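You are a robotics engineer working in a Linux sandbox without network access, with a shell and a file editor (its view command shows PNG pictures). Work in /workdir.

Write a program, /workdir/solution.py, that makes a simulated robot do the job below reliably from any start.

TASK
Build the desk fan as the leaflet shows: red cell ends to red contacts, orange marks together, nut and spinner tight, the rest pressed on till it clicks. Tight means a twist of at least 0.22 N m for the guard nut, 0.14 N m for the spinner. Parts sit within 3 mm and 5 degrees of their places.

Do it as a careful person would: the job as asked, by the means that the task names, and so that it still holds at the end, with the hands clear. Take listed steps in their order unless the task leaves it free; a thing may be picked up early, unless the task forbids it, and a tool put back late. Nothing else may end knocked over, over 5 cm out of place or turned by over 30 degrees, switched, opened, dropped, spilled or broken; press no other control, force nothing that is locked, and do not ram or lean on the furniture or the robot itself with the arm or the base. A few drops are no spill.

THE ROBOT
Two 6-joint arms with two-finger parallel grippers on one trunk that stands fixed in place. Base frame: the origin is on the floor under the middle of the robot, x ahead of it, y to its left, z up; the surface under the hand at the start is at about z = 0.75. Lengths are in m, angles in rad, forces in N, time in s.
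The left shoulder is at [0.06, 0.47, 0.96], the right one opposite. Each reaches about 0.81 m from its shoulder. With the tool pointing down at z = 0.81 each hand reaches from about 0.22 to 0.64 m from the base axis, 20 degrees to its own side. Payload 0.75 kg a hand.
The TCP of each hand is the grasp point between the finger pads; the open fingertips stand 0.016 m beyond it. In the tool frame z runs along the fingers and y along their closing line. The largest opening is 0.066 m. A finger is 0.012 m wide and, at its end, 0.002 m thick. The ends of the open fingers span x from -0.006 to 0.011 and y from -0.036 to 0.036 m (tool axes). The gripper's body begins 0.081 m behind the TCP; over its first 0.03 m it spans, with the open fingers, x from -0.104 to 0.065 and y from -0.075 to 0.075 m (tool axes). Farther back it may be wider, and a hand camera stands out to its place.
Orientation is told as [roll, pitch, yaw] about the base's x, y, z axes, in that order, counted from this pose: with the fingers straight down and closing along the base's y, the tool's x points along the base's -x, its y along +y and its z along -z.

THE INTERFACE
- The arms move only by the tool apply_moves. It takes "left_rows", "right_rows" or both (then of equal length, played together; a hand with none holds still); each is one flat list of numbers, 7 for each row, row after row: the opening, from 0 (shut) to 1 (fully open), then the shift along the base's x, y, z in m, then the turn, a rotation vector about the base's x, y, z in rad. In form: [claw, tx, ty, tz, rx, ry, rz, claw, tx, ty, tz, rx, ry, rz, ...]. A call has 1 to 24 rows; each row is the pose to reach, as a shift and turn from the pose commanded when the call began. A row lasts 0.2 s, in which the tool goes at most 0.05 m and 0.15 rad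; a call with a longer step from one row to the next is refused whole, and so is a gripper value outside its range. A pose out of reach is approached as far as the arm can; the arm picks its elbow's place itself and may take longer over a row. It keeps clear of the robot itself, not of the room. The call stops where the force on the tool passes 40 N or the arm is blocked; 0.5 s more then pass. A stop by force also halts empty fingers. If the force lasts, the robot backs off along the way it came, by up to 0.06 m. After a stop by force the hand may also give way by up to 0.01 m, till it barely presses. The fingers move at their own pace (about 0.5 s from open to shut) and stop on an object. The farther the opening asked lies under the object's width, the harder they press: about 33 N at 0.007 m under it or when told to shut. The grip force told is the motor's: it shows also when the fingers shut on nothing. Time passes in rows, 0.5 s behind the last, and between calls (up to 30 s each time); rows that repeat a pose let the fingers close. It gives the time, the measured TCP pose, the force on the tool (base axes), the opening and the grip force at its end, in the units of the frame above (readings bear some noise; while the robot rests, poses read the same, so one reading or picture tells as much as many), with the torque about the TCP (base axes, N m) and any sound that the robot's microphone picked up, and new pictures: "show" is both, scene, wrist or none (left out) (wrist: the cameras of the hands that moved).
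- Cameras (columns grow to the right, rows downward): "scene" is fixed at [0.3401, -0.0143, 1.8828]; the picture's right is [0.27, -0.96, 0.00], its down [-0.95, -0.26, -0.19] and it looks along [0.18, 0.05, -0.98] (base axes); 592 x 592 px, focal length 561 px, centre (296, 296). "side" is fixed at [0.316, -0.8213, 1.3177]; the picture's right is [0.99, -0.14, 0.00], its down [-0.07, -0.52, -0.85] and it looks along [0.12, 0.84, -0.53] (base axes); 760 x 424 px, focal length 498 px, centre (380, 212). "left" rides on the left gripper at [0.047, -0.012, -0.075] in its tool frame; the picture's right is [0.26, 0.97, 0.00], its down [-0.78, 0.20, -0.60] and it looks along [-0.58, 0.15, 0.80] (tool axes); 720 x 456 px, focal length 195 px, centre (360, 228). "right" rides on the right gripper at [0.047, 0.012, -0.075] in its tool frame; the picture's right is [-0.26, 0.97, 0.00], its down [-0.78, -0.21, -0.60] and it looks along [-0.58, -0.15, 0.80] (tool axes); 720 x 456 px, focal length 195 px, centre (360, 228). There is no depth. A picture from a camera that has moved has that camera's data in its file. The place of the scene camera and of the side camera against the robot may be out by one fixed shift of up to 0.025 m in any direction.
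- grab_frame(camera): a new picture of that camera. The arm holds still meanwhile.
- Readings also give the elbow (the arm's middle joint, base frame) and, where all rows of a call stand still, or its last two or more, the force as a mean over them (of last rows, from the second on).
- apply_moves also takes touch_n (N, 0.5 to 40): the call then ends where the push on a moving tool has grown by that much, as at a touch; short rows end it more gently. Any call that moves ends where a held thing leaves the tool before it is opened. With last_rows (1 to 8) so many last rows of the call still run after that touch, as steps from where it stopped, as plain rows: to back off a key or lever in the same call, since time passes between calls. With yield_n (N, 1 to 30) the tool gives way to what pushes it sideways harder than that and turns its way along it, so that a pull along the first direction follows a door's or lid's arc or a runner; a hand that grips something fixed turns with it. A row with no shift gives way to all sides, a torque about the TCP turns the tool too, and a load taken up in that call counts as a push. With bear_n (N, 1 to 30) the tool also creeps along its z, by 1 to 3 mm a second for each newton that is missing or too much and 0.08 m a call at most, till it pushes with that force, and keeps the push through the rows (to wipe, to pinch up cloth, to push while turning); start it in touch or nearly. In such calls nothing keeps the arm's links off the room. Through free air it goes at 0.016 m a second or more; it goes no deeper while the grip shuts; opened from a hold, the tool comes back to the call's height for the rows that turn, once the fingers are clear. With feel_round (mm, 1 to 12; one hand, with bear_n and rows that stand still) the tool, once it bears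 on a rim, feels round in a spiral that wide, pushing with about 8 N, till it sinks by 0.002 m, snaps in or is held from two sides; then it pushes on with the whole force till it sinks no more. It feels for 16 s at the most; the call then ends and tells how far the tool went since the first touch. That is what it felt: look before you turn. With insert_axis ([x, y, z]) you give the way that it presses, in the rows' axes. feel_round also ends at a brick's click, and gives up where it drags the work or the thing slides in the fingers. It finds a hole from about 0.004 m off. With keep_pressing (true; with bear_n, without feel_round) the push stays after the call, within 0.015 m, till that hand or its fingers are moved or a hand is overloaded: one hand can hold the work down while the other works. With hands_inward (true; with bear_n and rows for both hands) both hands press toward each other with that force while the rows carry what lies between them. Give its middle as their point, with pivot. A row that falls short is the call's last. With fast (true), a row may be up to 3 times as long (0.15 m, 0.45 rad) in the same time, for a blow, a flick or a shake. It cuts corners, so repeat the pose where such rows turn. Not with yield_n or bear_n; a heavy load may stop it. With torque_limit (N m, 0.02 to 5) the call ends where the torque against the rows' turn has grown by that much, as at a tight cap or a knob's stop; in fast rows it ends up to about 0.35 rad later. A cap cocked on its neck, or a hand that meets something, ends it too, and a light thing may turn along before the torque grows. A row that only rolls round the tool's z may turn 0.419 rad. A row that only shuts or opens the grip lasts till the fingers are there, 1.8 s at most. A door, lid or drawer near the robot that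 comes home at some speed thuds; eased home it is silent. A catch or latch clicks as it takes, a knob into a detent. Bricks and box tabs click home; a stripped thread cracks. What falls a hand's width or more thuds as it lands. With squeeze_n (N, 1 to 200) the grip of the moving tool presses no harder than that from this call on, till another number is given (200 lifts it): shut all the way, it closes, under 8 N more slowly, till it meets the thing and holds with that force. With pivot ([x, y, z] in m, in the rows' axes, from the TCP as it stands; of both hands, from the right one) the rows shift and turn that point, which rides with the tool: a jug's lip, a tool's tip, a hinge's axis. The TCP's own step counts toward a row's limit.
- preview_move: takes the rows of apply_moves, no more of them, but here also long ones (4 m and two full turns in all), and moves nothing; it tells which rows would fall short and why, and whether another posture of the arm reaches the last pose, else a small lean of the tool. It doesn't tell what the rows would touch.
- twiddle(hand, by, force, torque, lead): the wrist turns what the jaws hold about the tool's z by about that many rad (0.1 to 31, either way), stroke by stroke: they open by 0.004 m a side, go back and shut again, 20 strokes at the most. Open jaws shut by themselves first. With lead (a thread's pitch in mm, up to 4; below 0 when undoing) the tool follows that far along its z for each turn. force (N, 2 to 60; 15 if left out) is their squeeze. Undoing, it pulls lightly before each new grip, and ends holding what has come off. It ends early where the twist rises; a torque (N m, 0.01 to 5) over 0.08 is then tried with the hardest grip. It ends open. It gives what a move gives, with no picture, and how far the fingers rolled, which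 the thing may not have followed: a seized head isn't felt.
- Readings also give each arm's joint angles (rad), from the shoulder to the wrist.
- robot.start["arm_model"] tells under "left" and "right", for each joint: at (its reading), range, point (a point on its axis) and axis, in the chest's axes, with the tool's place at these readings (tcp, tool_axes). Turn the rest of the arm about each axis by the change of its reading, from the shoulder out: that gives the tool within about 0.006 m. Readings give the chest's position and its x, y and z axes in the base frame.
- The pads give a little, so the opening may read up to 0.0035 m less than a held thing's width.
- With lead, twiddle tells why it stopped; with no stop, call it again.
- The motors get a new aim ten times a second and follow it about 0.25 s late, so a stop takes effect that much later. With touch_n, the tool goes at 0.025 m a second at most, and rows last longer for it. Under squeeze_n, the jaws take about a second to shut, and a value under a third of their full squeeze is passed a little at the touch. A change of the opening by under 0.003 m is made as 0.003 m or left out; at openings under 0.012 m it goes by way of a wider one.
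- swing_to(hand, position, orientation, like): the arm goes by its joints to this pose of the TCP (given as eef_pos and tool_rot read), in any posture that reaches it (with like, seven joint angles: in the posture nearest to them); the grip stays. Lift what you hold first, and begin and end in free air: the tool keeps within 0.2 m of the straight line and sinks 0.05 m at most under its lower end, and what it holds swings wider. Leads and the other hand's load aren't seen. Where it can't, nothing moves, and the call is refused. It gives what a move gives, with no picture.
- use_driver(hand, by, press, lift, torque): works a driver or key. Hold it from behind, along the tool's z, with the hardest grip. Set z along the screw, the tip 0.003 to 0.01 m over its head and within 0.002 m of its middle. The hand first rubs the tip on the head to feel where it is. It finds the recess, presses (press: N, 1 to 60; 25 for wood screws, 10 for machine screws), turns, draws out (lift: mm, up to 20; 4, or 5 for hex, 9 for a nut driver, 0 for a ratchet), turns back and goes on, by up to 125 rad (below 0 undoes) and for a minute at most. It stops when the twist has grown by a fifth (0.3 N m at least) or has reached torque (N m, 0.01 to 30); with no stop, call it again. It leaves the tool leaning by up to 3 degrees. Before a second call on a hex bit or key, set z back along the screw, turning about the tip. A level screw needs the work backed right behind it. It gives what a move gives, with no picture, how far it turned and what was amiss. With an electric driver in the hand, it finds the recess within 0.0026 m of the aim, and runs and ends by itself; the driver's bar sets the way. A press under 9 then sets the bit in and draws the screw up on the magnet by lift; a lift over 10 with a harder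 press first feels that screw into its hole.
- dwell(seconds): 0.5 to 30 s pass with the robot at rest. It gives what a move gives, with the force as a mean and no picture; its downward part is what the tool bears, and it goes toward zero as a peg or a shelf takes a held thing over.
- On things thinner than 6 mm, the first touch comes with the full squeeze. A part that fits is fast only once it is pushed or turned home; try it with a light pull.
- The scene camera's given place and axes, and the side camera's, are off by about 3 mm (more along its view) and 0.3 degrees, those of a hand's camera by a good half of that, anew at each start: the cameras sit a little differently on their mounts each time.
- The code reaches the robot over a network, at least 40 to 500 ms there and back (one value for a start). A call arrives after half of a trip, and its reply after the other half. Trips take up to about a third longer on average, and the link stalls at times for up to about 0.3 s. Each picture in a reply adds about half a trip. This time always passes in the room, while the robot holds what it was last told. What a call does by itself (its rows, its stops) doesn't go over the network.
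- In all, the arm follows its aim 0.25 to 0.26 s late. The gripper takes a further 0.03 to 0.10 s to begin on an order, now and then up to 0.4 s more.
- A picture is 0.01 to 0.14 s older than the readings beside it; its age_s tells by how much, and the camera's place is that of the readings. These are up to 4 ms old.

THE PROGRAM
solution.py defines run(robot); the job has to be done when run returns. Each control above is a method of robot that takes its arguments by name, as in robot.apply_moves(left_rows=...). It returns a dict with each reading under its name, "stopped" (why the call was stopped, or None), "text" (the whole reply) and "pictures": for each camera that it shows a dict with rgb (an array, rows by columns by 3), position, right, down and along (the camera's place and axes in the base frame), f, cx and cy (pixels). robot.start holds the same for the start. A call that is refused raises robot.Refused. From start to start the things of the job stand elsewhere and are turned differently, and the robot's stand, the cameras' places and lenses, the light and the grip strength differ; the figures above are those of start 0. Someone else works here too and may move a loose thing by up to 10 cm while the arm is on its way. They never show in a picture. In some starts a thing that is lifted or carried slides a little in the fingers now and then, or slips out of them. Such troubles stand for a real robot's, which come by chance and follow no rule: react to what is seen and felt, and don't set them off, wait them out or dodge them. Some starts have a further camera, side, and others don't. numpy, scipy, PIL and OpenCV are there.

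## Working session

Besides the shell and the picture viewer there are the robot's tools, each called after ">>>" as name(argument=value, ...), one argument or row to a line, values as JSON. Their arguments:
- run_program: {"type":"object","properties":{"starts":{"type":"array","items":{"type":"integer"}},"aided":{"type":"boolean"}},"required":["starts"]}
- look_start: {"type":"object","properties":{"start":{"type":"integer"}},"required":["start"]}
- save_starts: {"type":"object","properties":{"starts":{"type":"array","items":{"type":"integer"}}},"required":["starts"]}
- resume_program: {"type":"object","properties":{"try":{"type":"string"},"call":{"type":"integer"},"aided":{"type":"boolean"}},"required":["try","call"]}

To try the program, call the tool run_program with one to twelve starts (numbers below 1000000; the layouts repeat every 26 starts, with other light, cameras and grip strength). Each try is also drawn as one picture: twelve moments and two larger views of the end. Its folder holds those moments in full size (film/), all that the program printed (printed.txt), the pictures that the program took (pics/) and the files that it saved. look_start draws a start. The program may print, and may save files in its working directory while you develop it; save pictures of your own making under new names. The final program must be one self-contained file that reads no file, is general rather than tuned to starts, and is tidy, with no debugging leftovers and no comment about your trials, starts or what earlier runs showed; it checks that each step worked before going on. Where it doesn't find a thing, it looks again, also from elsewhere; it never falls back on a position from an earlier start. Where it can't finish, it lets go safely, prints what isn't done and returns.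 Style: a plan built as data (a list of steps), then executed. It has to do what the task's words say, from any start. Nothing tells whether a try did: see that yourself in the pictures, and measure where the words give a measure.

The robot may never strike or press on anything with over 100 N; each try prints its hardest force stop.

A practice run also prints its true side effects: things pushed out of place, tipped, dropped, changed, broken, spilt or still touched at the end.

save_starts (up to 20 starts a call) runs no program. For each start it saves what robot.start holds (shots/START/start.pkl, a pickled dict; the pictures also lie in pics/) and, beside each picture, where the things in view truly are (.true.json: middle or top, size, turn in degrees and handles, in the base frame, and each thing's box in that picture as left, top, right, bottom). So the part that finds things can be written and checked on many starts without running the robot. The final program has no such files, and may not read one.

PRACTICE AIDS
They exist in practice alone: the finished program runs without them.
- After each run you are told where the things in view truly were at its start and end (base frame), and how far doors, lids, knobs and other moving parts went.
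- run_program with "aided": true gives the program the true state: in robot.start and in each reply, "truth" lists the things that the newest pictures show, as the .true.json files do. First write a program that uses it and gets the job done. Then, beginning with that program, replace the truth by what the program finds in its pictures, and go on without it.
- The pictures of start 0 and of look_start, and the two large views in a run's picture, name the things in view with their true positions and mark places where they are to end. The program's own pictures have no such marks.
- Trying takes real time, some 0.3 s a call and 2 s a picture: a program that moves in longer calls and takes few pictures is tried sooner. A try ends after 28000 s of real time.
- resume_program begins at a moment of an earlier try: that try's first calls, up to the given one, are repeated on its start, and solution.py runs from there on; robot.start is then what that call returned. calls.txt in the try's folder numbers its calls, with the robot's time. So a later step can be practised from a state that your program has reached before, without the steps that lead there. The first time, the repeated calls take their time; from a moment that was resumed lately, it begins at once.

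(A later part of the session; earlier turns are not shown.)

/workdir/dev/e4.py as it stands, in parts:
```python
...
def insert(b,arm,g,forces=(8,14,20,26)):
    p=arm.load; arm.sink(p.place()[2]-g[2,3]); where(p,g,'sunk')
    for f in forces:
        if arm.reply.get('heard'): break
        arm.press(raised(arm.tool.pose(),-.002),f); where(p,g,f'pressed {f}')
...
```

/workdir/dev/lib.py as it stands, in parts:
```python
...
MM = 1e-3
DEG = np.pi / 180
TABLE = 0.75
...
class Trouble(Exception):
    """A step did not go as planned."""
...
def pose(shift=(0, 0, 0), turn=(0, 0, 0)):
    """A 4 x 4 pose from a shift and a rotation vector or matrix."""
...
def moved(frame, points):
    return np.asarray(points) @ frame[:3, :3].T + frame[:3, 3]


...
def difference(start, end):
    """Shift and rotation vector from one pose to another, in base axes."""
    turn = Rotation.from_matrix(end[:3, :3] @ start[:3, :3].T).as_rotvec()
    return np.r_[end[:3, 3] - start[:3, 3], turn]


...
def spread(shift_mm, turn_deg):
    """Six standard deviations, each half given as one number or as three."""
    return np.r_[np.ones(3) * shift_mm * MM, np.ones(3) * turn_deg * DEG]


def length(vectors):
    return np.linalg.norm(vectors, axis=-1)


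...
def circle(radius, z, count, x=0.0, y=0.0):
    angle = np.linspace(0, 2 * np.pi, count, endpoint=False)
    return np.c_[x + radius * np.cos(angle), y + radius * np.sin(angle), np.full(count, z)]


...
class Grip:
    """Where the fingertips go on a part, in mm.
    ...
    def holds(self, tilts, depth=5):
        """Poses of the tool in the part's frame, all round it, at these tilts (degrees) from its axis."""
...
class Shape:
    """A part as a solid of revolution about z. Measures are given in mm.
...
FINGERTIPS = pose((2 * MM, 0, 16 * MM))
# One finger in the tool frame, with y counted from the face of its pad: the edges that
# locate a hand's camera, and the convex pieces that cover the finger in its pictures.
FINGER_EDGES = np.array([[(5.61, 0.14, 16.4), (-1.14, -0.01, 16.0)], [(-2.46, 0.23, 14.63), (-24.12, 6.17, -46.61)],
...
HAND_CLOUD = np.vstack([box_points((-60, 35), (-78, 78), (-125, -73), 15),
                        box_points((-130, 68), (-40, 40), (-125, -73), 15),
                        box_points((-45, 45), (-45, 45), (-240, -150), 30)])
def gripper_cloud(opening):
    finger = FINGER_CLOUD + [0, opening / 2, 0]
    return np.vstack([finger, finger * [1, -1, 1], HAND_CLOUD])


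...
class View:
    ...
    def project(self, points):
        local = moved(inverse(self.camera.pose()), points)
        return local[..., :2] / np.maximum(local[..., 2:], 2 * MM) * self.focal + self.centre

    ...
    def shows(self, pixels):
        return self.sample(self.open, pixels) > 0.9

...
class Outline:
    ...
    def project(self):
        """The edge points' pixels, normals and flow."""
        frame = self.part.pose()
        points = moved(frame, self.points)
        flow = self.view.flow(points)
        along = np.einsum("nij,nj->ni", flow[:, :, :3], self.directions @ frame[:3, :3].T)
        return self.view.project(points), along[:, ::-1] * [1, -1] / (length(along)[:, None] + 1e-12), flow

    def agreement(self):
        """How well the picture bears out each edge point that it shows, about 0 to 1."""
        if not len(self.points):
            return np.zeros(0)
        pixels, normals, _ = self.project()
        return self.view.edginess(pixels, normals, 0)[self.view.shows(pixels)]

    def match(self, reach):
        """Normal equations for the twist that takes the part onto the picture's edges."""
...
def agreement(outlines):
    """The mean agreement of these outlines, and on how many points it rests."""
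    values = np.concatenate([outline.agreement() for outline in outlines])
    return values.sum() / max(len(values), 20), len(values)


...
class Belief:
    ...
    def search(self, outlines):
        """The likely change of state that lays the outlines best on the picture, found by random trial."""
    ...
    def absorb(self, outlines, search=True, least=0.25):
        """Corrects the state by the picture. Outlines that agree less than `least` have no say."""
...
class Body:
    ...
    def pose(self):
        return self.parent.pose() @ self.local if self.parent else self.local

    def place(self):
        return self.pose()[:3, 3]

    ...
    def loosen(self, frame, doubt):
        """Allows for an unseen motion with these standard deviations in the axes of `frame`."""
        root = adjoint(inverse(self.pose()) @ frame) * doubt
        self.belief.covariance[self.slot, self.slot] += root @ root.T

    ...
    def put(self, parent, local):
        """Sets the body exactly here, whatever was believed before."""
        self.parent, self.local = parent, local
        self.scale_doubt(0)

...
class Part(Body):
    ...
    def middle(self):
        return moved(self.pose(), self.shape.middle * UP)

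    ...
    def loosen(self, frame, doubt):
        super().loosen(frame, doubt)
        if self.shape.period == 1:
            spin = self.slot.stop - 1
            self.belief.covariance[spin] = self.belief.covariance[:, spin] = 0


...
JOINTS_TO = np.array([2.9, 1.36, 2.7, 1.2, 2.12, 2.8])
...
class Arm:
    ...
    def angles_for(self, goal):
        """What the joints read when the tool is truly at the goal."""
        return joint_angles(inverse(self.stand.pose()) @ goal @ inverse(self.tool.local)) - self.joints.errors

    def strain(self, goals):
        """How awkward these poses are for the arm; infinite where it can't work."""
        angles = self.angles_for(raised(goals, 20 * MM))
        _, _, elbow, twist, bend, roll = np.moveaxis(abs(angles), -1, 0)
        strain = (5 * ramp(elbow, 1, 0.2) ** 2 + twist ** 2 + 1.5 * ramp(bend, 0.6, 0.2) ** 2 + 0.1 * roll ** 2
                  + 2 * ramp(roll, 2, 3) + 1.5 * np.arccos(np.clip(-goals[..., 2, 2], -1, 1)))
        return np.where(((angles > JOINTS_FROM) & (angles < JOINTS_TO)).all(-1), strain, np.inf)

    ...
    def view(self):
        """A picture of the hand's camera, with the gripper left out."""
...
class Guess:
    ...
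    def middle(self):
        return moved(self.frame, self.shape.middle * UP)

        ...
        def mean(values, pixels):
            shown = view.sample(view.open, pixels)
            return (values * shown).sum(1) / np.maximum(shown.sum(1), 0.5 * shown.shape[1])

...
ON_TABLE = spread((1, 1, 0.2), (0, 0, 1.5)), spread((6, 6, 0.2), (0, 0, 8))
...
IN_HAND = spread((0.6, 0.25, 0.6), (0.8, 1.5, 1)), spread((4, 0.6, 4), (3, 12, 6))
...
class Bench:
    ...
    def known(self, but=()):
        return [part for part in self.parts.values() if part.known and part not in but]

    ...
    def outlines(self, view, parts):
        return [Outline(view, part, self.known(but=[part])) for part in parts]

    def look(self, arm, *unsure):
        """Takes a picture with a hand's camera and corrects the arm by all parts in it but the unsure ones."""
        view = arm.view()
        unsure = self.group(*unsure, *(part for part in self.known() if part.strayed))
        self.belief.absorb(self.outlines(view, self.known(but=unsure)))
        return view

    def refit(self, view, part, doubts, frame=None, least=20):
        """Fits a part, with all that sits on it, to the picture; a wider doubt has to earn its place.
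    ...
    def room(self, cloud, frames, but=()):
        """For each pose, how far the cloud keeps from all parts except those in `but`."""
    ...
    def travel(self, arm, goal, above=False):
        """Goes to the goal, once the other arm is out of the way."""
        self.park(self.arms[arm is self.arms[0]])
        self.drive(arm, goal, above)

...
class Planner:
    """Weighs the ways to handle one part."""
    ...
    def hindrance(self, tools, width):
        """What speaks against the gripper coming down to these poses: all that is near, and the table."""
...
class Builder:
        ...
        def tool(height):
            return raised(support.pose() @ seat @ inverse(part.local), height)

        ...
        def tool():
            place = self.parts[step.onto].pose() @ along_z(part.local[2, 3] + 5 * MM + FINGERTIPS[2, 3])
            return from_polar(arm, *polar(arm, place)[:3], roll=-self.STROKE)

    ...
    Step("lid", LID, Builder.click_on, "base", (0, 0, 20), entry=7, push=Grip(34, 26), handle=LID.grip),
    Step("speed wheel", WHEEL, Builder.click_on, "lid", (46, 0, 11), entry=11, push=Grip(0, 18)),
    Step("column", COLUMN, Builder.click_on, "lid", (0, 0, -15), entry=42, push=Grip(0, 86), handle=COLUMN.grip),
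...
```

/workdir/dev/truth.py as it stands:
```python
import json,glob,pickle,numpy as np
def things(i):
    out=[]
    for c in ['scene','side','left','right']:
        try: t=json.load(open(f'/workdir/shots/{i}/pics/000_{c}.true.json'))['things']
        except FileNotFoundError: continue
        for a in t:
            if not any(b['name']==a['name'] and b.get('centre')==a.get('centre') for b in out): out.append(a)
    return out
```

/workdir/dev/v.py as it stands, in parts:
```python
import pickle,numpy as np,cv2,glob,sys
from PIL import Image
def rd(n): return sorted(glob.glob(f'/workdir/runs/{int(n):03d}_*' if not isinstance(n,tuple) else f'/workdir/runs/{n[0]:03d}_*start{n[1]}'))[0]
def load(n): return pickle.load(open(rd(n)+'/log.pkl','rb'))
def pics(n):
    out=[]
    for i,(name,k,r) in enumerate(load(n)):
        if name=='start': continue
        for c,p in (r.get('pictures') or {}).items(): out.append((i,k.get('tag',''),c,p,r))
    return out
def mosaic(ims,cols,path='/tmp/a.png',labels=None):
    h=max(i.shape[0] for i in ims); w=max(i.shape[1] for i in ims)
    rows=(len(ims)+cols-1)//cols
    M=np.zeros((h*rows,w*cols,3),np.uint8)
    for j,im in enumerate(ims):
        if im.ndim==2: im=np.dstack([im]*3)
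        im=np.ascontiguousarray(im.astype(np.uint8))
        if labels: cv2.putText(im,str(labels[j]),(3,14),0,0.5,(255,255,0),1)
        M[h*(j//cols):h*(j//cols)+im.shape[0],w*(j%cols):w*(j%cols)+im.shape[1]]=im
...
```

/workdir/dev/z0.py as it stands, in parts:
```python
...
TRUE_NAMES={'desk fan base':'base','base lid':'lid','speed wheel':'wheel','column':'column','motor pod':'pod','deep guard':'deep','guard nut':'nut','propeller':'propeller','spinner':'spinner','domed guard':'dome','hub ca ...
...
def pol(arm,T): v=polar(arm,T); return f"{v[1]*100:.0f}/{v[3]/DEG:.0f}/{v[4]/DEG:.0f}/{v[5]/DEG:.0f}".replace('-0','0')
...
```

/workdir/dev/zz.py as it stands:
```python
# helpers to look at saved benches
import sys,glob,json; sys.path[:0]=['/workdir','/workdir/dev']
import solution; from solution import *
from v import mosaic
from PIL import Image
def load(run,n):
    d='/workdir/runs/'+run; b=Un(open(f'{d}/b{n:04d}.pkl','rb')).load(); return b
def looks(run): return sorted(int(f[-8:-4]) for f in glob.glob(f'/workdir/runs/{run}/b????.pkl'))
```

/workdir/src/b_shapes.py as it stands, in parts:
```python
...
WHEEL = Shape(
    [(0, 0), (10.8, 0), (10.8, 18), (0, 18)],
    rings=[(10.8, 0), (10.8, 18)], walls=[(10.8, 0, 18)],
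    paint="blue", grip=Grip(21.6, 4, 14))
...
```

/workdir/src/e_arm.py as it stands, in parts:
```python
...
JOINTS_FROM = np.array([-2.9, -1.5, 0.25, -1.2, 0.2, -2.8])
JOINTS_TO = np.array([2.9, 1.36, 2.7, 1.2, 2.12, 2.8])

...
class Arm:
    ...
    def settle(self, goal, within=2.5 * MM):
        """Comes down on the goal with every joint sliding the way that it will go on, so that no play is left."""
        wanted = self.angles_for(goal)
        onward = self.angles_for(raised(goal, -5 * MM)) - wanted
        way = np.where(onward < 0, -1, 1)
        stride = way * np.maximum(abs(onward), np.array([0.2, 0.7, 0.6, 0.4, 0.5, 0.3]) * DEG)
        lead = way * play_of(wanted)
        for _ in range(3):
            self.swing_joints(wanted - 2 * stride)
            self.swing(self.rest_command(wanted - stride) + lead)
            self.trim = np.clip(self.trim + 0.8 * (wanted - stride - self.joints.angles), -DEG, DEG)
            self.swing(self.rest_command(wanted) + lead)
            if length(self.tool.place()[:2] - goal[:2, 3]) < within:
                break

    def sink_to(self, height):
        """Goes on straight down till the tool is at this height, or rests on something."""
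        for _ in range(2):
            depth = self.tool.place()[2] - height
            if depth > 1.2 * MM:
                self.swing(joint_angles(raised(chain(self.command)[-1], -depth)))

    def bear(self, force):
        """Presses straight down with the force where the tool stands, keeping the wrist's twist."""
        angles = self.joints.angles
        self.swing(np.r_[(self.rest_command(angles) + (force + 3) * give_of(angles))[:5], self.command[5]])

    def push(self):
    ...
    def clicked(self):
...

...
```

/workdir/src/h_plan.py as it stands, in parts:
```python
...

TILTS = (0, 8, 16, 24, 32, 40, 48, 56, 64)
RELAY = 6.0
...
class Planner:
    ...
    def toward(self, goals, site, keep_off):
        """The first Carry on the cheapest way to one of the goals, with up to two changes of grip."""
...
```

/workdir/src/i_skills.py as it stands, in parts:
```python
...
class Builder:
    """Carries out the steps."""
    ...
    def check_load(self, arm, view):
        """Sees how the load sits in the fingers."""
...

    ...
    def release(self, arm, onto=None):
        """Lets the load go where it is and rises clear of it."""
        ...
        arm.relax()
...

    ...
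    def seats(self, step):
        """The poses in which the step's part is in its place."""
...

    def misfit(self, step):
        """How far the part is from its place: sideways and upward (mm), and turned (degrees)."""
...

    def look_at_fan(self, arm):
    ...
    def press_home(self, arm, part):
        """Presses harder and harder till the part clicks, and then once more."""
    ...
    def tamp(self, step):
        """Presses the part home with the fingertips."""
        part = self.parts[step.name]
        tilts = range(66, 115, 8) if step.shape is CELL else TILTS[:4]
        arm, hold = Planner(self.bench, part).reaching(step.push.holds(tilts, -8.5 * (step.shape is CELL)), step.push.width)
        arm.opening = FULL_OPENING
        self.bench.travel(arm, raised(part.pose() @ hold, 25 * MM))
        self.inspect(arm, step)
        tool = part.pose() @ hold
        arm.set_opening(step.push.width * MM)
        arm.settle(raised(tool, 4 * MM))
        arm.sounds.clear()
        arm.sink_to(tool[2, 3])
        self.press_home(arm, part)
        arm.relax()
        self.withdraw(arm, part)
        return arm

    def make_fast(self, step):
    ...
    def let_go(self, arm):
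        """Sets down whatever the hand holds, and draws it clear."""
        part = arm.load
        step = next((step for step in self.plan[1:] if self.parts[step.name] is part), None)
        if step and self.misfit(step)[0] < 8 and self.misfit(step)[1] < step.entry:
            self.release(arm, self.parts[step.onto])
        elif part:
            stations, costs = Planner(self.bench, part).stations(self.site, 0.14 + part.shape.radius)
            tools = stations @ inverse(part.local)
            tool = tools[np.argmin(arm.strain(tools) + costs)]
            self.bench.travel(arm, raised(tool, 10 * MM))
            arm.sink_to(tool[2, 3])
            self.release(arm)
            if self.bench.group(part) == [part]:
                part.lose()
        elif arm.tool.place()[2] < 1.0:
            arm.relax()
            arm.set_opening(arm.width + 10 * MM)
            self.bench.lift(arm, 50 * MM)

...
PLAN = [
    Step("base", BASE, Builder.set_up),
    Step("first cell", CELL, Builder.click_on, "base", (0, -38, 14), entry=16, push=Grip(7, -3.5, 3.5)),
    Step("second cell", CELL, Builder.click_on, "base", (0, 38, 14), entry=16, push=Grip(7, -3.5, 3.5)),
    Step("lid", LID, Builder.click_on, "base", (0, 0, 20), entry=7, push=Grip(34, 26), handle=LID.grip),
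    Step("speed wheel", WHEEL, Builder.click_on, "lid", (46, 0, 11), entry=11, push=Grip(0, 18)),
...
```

```bash
cd /workdir && cat runs/040_start53/pics/007_left.json; cat >> dev/zz.py <<'E'
def picture(run,n):
    fs=sorted((f for f in glob.glob(f'/workdir/runs/{run}/pics/*.png') if '/000_' not in f),key=lambda f:int(f.split('/')[-1].split('_')[0])); L=looks(run)
    f=fs[len(fs)-len(L)+L.index(n)]; p=json.load(open(f[:-3]+'json')); p['rgb']=np.array(Image.open(f).convert('RGB')); return f.split('_')[-1][:-4],p
class Quiet:
    truth=None; n=0
    def say(s,*a): pass
solution.SPY=Quiet(); solution.dump=lambda b:None
class Replay:
    Refused=KeyError
    def __init__(s,cam,p): s.r={'pictures':{cam:p}}
    def grab_frame(s,camera): return s.r
def scene(run,n):
    "bench before look n, wired to that picture; returns bench, arm"
    b=load(run,n); cam,p=picture(run,n); b.robot=Replay(cam,p)
    for a in b.arms: a.robot=b.robot
    return b,{'left':b.arms[0],'right':b.arms[1]}.get(cam)
def calls(run,pattern):
    return [int(m[1]) for l in open(f'/workdir/runs/{run}/log.txt') for m in [re.match(r'\s*@ (\d+) (.*)',l)] if m and re.search(pattern,m[2])]
def crop(view,b,part,half=32,s=7,parts=None):
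    c=np.round(view.project(part.middle())).astype(int); im=np.pad(view.image,((99,99),(99,99),(0,0)))[c[1]-half+99:c[1]+half+99,c[0]-half+99:c[0]+half+99]
    im=cv2.resize(np.clip(im,0,255).astype(np.uint8),None,fx=s,fy=s,interpolation=cv2.INTER_CUBIC)
    for o in b.outlines(view,[part] if parts is None else parts):
        if len(o.points)<3: continue
        u=o.project()[0]
        for q in (u[view.shows(u)]-c+half+.5)*s-.5: cv2.circle(im,tuple(np.round(q*8).astype(int)),10,(255,0,255),-1,cv2.LINE_AA,3)
    return im
E
cat > dev/t21.py <<'E'
from zz import *
ims=[]
for run in ['040_start53','040_start56','040_start68','040_start73']:
    n0=calls(run,'take wheel')[0]; L=[n for n in looks(run) if n>n0]
    ni=calls(run,'inspect wheel')[0]
    for n in [L[0],L[2],ni]:
        b,a=scene(run,n); w=b.parts['speed wheel']
        if n==ni: w.put(b.parts['lid'],pose((.046,0,.011)))
        v=b.look(a,w)
        if n==L[0]: b.refit(v,w,ON_TABLE)
        if n==L[2]: b.refit(v,w,IN_HAND,a.tool.pose()@FINGERTIPS)
        ims.append(crop(v,b,w,36,6))
mosaic(ims,3)
E
cd dev && python t21.py
```

```text
{"position": [0.3388, 0.2181, 1.0724], "right": [0.423, 0.9061, 0.0003], "down": [0.7299, -0.3409, 0.5924], "along": [0.5369, -0.2503, -0.8056], "f": 195.3, "cx": 360.0, "cy": 228.0, "age_s": 0.047}
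```

View /tmp/a.png

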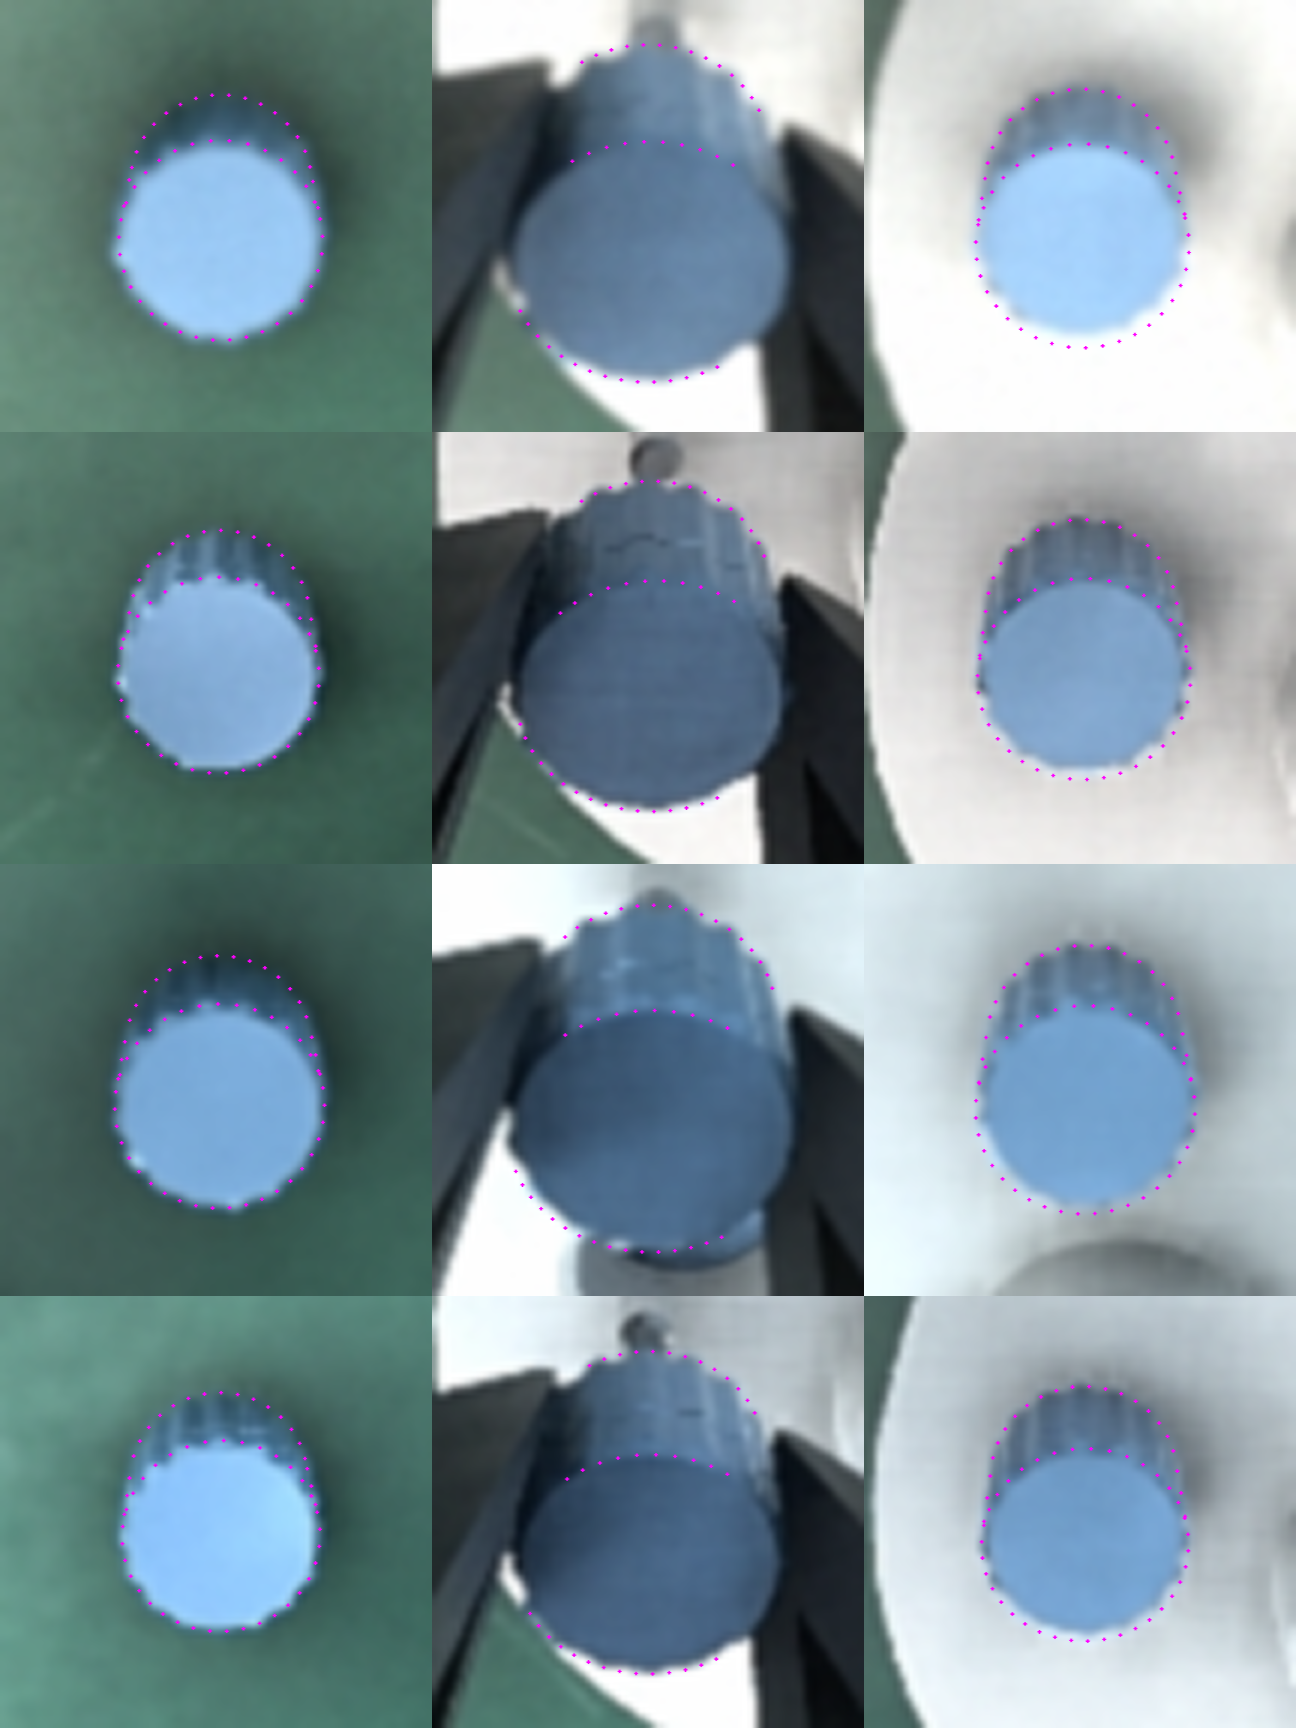

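```bash
cd /workdir/dev && cat > t21.py <<'E'
from zz import *
runs=['040_start%d'%s for s in (53,56,68,73,55,57,59,63,71,74,0)]
for top,bot,h in [(10.8,10.8,18),(10.2,10.6,18),(10.0,10.6,18),(10.2,10.8,18),(10.3,10.6,17.5)]:
  out=[]
  for run in runs:
    n0=calls(run,'take wheel')[0]; L=[n for n in looks(run) if n>n0]
    ni=calls(run,'inspect wheel')[0]; row=[]
    S=Shape([(0, 0), (bot, 0), (top, h), (0, h)],rings=[(bot, 0), (top, h)], walls=[(bot, 0, 16)],paint="blue", grip=Grip(21.6, 4, 14))
    l0=load(run,L[1]).parts['speed wheel'].local
    for n in [L[1],L[2],ni]:
        b,a=scene(run,n); w=b.parts['speed wheel']; w.shape=S
        if n==ni: w.put(b.parts['lid'],pose((.046,0,.011))); w.known=True
        else: w.put(a.tool,l0)
        v=b.look(a,w); p0=w.pose()
        w.loosen(pose(w.middle()),spread(3,1)); b.belief.absorb(b.outlines(v,[w]))
        row+=[(w.place()-p0[:3,3])[2]*1e3,agreement(b.outlines(v,[w]))[0]*100]
    out.append(row)
  print(top,bot,h,np.mean(out,0),np.std(out,0))
E
python t21.py; cat > t22.py <<'E'
from zz import *
b=load('040_start74',211); p=b.parts['column']; print(p.place()*1e3,[length(p.place()[:2]-a.stand.place()[:2]) for a in b.arms], [a.joints.errors/DEG for a in b.arms])
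P=Planner(b,p)
for a in b.arms:
    tools=p.pose()@P.holds; s=a.strain(tools); ok=np.isfinite(s); print(a.hand,ok.sum())
    if ok.any():
        h=P.hindrance(tools[ok],33)
        for t,x,y in zip(tools[ok],s[ok],h): print(pol(a,t),round(x,1),round(y,1),a.angles_for(t)/DEG, b.room(gripper_cloud(.033),[t],[p])*1e3, (moved(t,HAND_CLOUD)[:,2].min()-TABLE)*1e3)
print({q.name:(q.place()*1e3).round().tolist() for q in b.known()})
E
python t22.py
```

```text
10.8 10.8 18 [-1.3 40.2 -1.8 46.9 -3.5 66.6] [0.5 5.2 1.8 9.4 0.2 4.6]
10.2 10.6 18 [ 0.6 50.  -0.2 51.1 -0.4 70. ] [ 0.6  5.6  1.4 12.   0.4  3.9]
10.0 10.6 18 [ 1.3 51.6  0.4 52.5  0.7 70.5] [ 0.7  4.8  1.4 11.9  0.4  4. ]
10.2 10.8 18 [ 0.2 51.3 -0.5 51.9 -0.9 70.9] [ 0.7  5.4  1.4 12.1  0.4  3.9]
10.3 10.6 17.5 [ 1.1 46.4  0.2 50.6 -0.3 69.4] [ 0.5  4.3  1.3 11.2  0.4  3.7]
[ 739.5 -115.1  749.9] [np.float64(0.8991594502710984), np.float64(0.7615484502855786)] [array([-0.1, -0.3, -0. ,  0.9, -1.3, -5.2]), array([ 0.4,  0. ,  0.2, -1.3, -1.2, -2.7])]
left 0
right 0
{'base': [307.0, -11.0, 751.0], 'first cell': [294.0, 25.0, 765.0], 'second cell': [320.0, -47.0, 765.0], 'lid': [307.0, -11.0, 771.0], 'speed wheel': [264.0, -26.0, 782.0], 'column': [740.0, -115.0, 750.0], 'motor pod': [430.0, -191.0, 750.0], 'deep guard': [669.0, 198.0, 750.0], 'guard nut': [549.0, -422.0, 750.0], 'propeller': [745.0, -373.0, 750.0], 'spinner': [433.0, -473.0, 750.0], 'domed guard': [561.0, -225.0, 750.0], 'hub cap': [498.0, 441.0, 750.0]}
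```

```bash
cd /workdir/dev && cat > t22.py <<'E'
from zz import *
from truth import things
for i in range(26):
    print(i,[(t['name'].split()[-1],round(min(length(np.array(t['centre'][:2])-[.06,s*.47]) for s in(-1,1)),3)) for t in things(i) if t['name'] in TRUE_NAMES and min(length(np.array(t['centre'][:2])-[.06,s*.47]) for s in(-1,1))>.72])
b=load('040_start74',211); p=b.parts['column']; a=b.arms[1]; print(a.stand.place(),a.shoulder)
for lift in (1.36,1.39,1.41):
  solution.JOINTS_TO[1]=lift
  for low in (47,55):
    s=''
    for tilt in range(44,68,4):
        H=Grip(28.4,low,45).holds([tilt]); best=0
        for r in np.arange(.7,.8,.002):
            T=pose((*(a.stand.place()[:2]+r*np.array([np.cos(.48),np.sin(.48)])),.75))
            if np.isfinite(a.strain(T@H)).any(): best=r
        s+=f' {tilt}:{best:.3f}'
    print(lift,low,s)
E
python t22.py; grep -h "take column" ../runs/0[34]*/log.txt | grep ' 7[0-9]/'
```

```text
0 []
1 []
2 []
3 []
4 [('column', np.float64(0.747))]
5 []
6 []
7 []
8 []
9 []
10 []
11 [('column', np.float64(0.722))]
12 []
13 []
14 []
15 []
16 []
17 []
18 []
19 []
20 []
21 []
22 [('column', np.float64(0.76))]
23 []
24 []
25 []
[ 0.1 -0.5  1. ] [ 0.1 -0.5  1. ]
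1.36 47  44:0.740 48:0.748 52:0.754 56:0.760 60:0.764 64:0.000
1.36 55  44:0.740 48:0.750 52:0.756 56:0.762 60:0.766 64:0.766
1.39 47  44:0.742 48:0.752 52:0.758 56:0.764 60:0.768 64:0.770
1.39 55  44:0.744 48:0.752 52:0.760 56:0.766 60:0.770 64:0.772
1.41 47  44:0.744 48:0.754 52:0.760 56:0.766 60:0.772 64:0.772
1.41 55  44:0.744 48:0.754 52:0.762 56:0.768 60:0.774 64:0.774
  @ 208 take column r  9.9 75/56/0/0 > 53/12/-55/-75
  @ 223 take column r  9.9 75/56/0/0 > 53/13/-55/-74
  @ 200 take column l  7.1 73/48/2/2 > 56/14/47/72
```

```bash
cd /workdir && cat src/f_find.py && python - <<'E'
import sys; sys.path.insert(0,'dev'); from ed import *
sub('src/b_shapes.py',("""    [(0, 0), (10.8, 0), (10.8, 18), (0, 18)],
    rings=[(10.8, 0), (10.8, 18)], walls=[(10.8, 0, 18)],""","""    [(0, 0), (10.7, 0), (10.7, 16), (10.2, 18), (0, 18)],
    rings=[(10.7, 0), (10.2, 18)], walls=[(10.7, 0, 16)],"""))
sub('src/e_arm.py',("2.9, 1.36, 2.7","2.9, 1.39, 2.7"))
sub('src/h_plan.py',("TILTS = (0, 8, 16, 24, 32, 40, 48, 56, 64)","TILTS = (0, 8, 16, 24, 32, 40, 48, 54, 59, 64)"))
sub('src/i_skills.py',("""        for _ in range(3):
            self.bench.travel(arm, tool(hover))
            self.look_at_fan(arm)
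            arm.settle(tool((step.entry + 3) * MM), within=0.9 * MM)
            arm.sounds.clear()
            arm.sink_to(tool(step.thread[0] * MM)[2, 3])
            self.check_load(arm, self.bench.look(arm, self.base, part))
            _, height, turn = self.misfit(step)
            if arm.clicked() or height < max(step.entry - 3, step.thread[0] + 2.5) and turn < 6:
                return arm
            self.bench.lift(arm, 15 * MM)
        raise Trouble(f"the {part.name} does not go on")
""","""        for _ in range(3):
            self.bench.travel(arm, tool(hover))
            self.look_at_fan(arm)
            held = part.local
            arm.settle(tool((step.entry + 3) * MM), within=0.9 * MM)
            arm.sounds.clear()
            arm.sink_to(tool(step.thread[0] * MM)[2, 3])
            if self.has_entered(arm, step):
                return arm
            self.bench.lift(arm, 15 * MM)
            if (abs(difference(held, part.local)) > spread(3, 5)).any():
                break
        raise Trouble(f"the {part.name} does not go on")

    def has_entered(self, arm, step):
        \"\"\"Looks whether the part in the hand has found its way onto its place.\"\"\"
        self.check_load(arm, self.bench.look(arm, self.base, arm.load))
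        _, height, turn = self.misfit(step)
        return arm.clicked() or height < max(step.entry - 3, step.thread[0] + 2.5) and turn < 6
"""),
("""                self.press_home(arm, part)
            self.release(arm, self.parts[step.onto])
""","""                self.press_home(arm, part)
                if not arm.clicked() and not self.has_entered(arm, step):
                    raise Trouble(f"the {part.name} has turned in the fingers")
            self.release(arm, self.parts[step.onto])
"""),
("""        if step and self.misfit(step)[0] < 8 and self.misfit(step)[1] < step.entry:""",
"""        if step and np.less(self.misfit(step), (8, step.entry, 10)).all():"""))
E
python dev/build.py z0.py && cd dev && cat > t22.py <<'E'
from zz import *
b=load('040_start74',211); p=b.parts['column']; B=Builder.__new__(Builder); B.bench=b; B.parts=b.parts; B.plan=PLAN; B.base=b.parts['base']
c=Planner(b,p).toward(B.seats(PLAN[5]),B.base.place()[:2],.15); print(c.cost,c.last,pol(c.arm,p.pose()@c.hold),pol(c.arm,c.goal@c.hold))
E
python t22.py
```

```text
# ---------------------------------------------------------------- finding parts in a picture

LIKE_ENOUGH = 0.6
GRID = 3 * MM
MAP = np.stack(np.meshgrid(np.arange(0.12, 0.92, GRID), np.arange(-0.72, 0.72, GRID), indexing="ij"), -1)


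def from_above(view, image, z):
    """What an image shows of the level z, laid out as MAP."""
    return view.sample(image * view.open, view.project(np.insert(MAP, 2, z, axis=-1)))


def blobs(view, shape, count=7):
    """Places on the table where the picture shows a patch of the shape's colour and size, the likeliest first."""
    level = TABLE + max(shape.middle, 8 * MM)
    chart = from_above(view, view.paint(shape.paint) * view.unexplained, level)
    size = (shape.radius + min(shape.extent, 2 * shape.radius)) / 2 / GRID
    inner, outer = (cv2.GaussianBlur(chart, (0, 0), share * size) for share in (0.6, 0.95))
    response = (inner - outer) * cv2.GaussianBlur(from_above(view, view.paint("green"), level), (0, 0), 1.5 * size)
    peaks = (response >= cv2.dilate(response, np.ones((9, 9)))) & (response > 0.008)
    return np.insert(MAP[peaks][np.argsort(-response[peaks])[:count]], 2, level, axis=1)


def halo(pixels, margin):
    """Pixels all round the given ones, at this margin."""
    hull = cv2.convexHull(np.float32(pixels[:, None] + circle(margin, 0, 8)[:, :2]).reshape(-1, 2))[:, 0]
    hull = np.vstack([hull, hull[:1]])
    way = np.r_[0, np.cumsum(length(np.diff(hull, axis=0)))]
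    return np.stack([np.interp(np.linspace(0, way[-1], 40), way, values) for values in hull.T], -1)


@dataclass
class Guess:
    """A pose that a part may have, and how much the picture looks like it, about 0 to 1."""
    shape: Shape
    frame: np.ndarray
    score: float = 0.0

    def pose(self):
        return self.frame

    def middle(self):
        return moved(self.frame, self.shape.middle * UP)

    def improved(self, view, others, reach=0.0, steps=1):
        """The best guess among this one's shifts on a level grid."""
        shape, eye = self.shape, view.eye()
        shifts = np.stack(np.meshgrid(*[np.linspace(-reach, reach, steps)] * 2), -1).reshape(-1, 2)

        def shifted(points):
            return view.project(points) + np.einsum("nij,sj->sni", view.flow(points)[:, :, :2], shifts)

        def mean(values, pixels):
            shown = view.sample(view.open, pixels)
            return (values * shown).sum(1) / np.maximum(shown.sum(1), 0.5 * shown.shape[1])

        def painted(name, pixels):
            return mean(view.sample(view.paint(name), pixels), pixels)

        outline, filling = Outline(view, self, others), moved(self.frame, shape.filling)
        filling = filling[~hidden_by(others, filling, eye)]
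        if min(len(outline.points), len(filling)) < 10:
            return Guess(shape, self.frame)
        edges, inside = shifted(moved(self.frame, outline.points)), shifted(filling)
        around = halo(view.project(moved(self.frame, shape.cloud)), 2.5) + (inside - view.project(filling))[:, :1]
        fit = mean(view.edginess(edges, outline.project()[1], 0.7), edges)
        colour = painted(shape.paint, inside)
        spill = mean(view.sample(view.paint("any"), around) * view.sample(view.unexplained, around), around)
        marks = [painted(name, shifted(moved(self.frame, [np.multiply(point, MM)]))) for *point, name in shape.marks]
        score = 0.65 * fit + 0.15 * (colour + painted("any", inside)) + 0.2 * np.mean(marks or [colour], 0) - 0.4 * spill
        score -= 0.06 * (self.frame[2, 2] < -0.5)
        return Guess(shape, pose((*shifts[score.argmax()], 0)) @ self.frame, float(score.max()))


def attitudes(shape, fallen):
    """The ways, as (tilt, direction), in which a part may lie on the table."""
    ways = [] if shape is CELL else [(0, direction) for direction in range(0, shape.period, 6)]
    if shape is CELL or fallen and shape.small:
        ways += [(90, direction) for direction in range(0, 360, 10)]
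    if shape is not CELL and fallen:
        ways += [(180, direction) for direction in range(0, shape.period, 12)]
    return np.array(ways) * DEG


def best_of(guesses, count=1):
    return sorted(guesses, key=lambda guess: -guess.score)[:count]


def sightings(view, shape, others, fallen):
    """The best guess for each patch of the picture that might be the part on the table."""
    def tried(point, ways, reach):
        for way in ways:
            x, y, _ = view.on_level(view.project(point), Guess(shape, shape.resting(0, 0, *way)).middle()[2])
            yield Guess(shape, shape.resting(x, y, *way)).improved(view, others, reach * MM, reach + 1)

    found, ways = [], attitudes(shape, fallen)
    for place in blobs(view, shape):
        if not shape.small:
            rough, = best_of(tried(place, ways[::max(1, len(ways) // 6)], 22))
            if rough.score < 0.35:
                continue
            place = rough.middle()
        found += best_of(guess.improved(view, others, 2 * MM, 9) for guess in best_of(tried(place, ways, 8), 4))
    return best_of(found, len(found))


def share_out(view, candidates):
    """Gives each part one of its guesses, so that no two take the same patch and the scores add up best."""
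    patches, best = [], {}
    for row, guesses in enumerate(candidates.values()):
        for guess in (guess for guess in guesses if guess.score > LIKE_ENOUGH):
            place = view.on_level(view.project(guess.middle()), TABLE)
            patches.append(place)
            column = np.argmax(length(np.array(patches) - place) < max(guess.shape.radius, 22 * MM))
            best.setdefault((row, column), guess)
    scores = np.zeros((len(candidates), len(patches)))
    for pair, guess in best.items():
        scores[pair] = guess.score - 0.4
    pairs = zip(*linear_sum_assignment(scores, maximize=True))
    return [(list(candidates)[pair[0]], best[pair]) for pair in pairs if pair in best]
9.59715456232966 True 76/54/-2/-1 52/2/-54/-88
```

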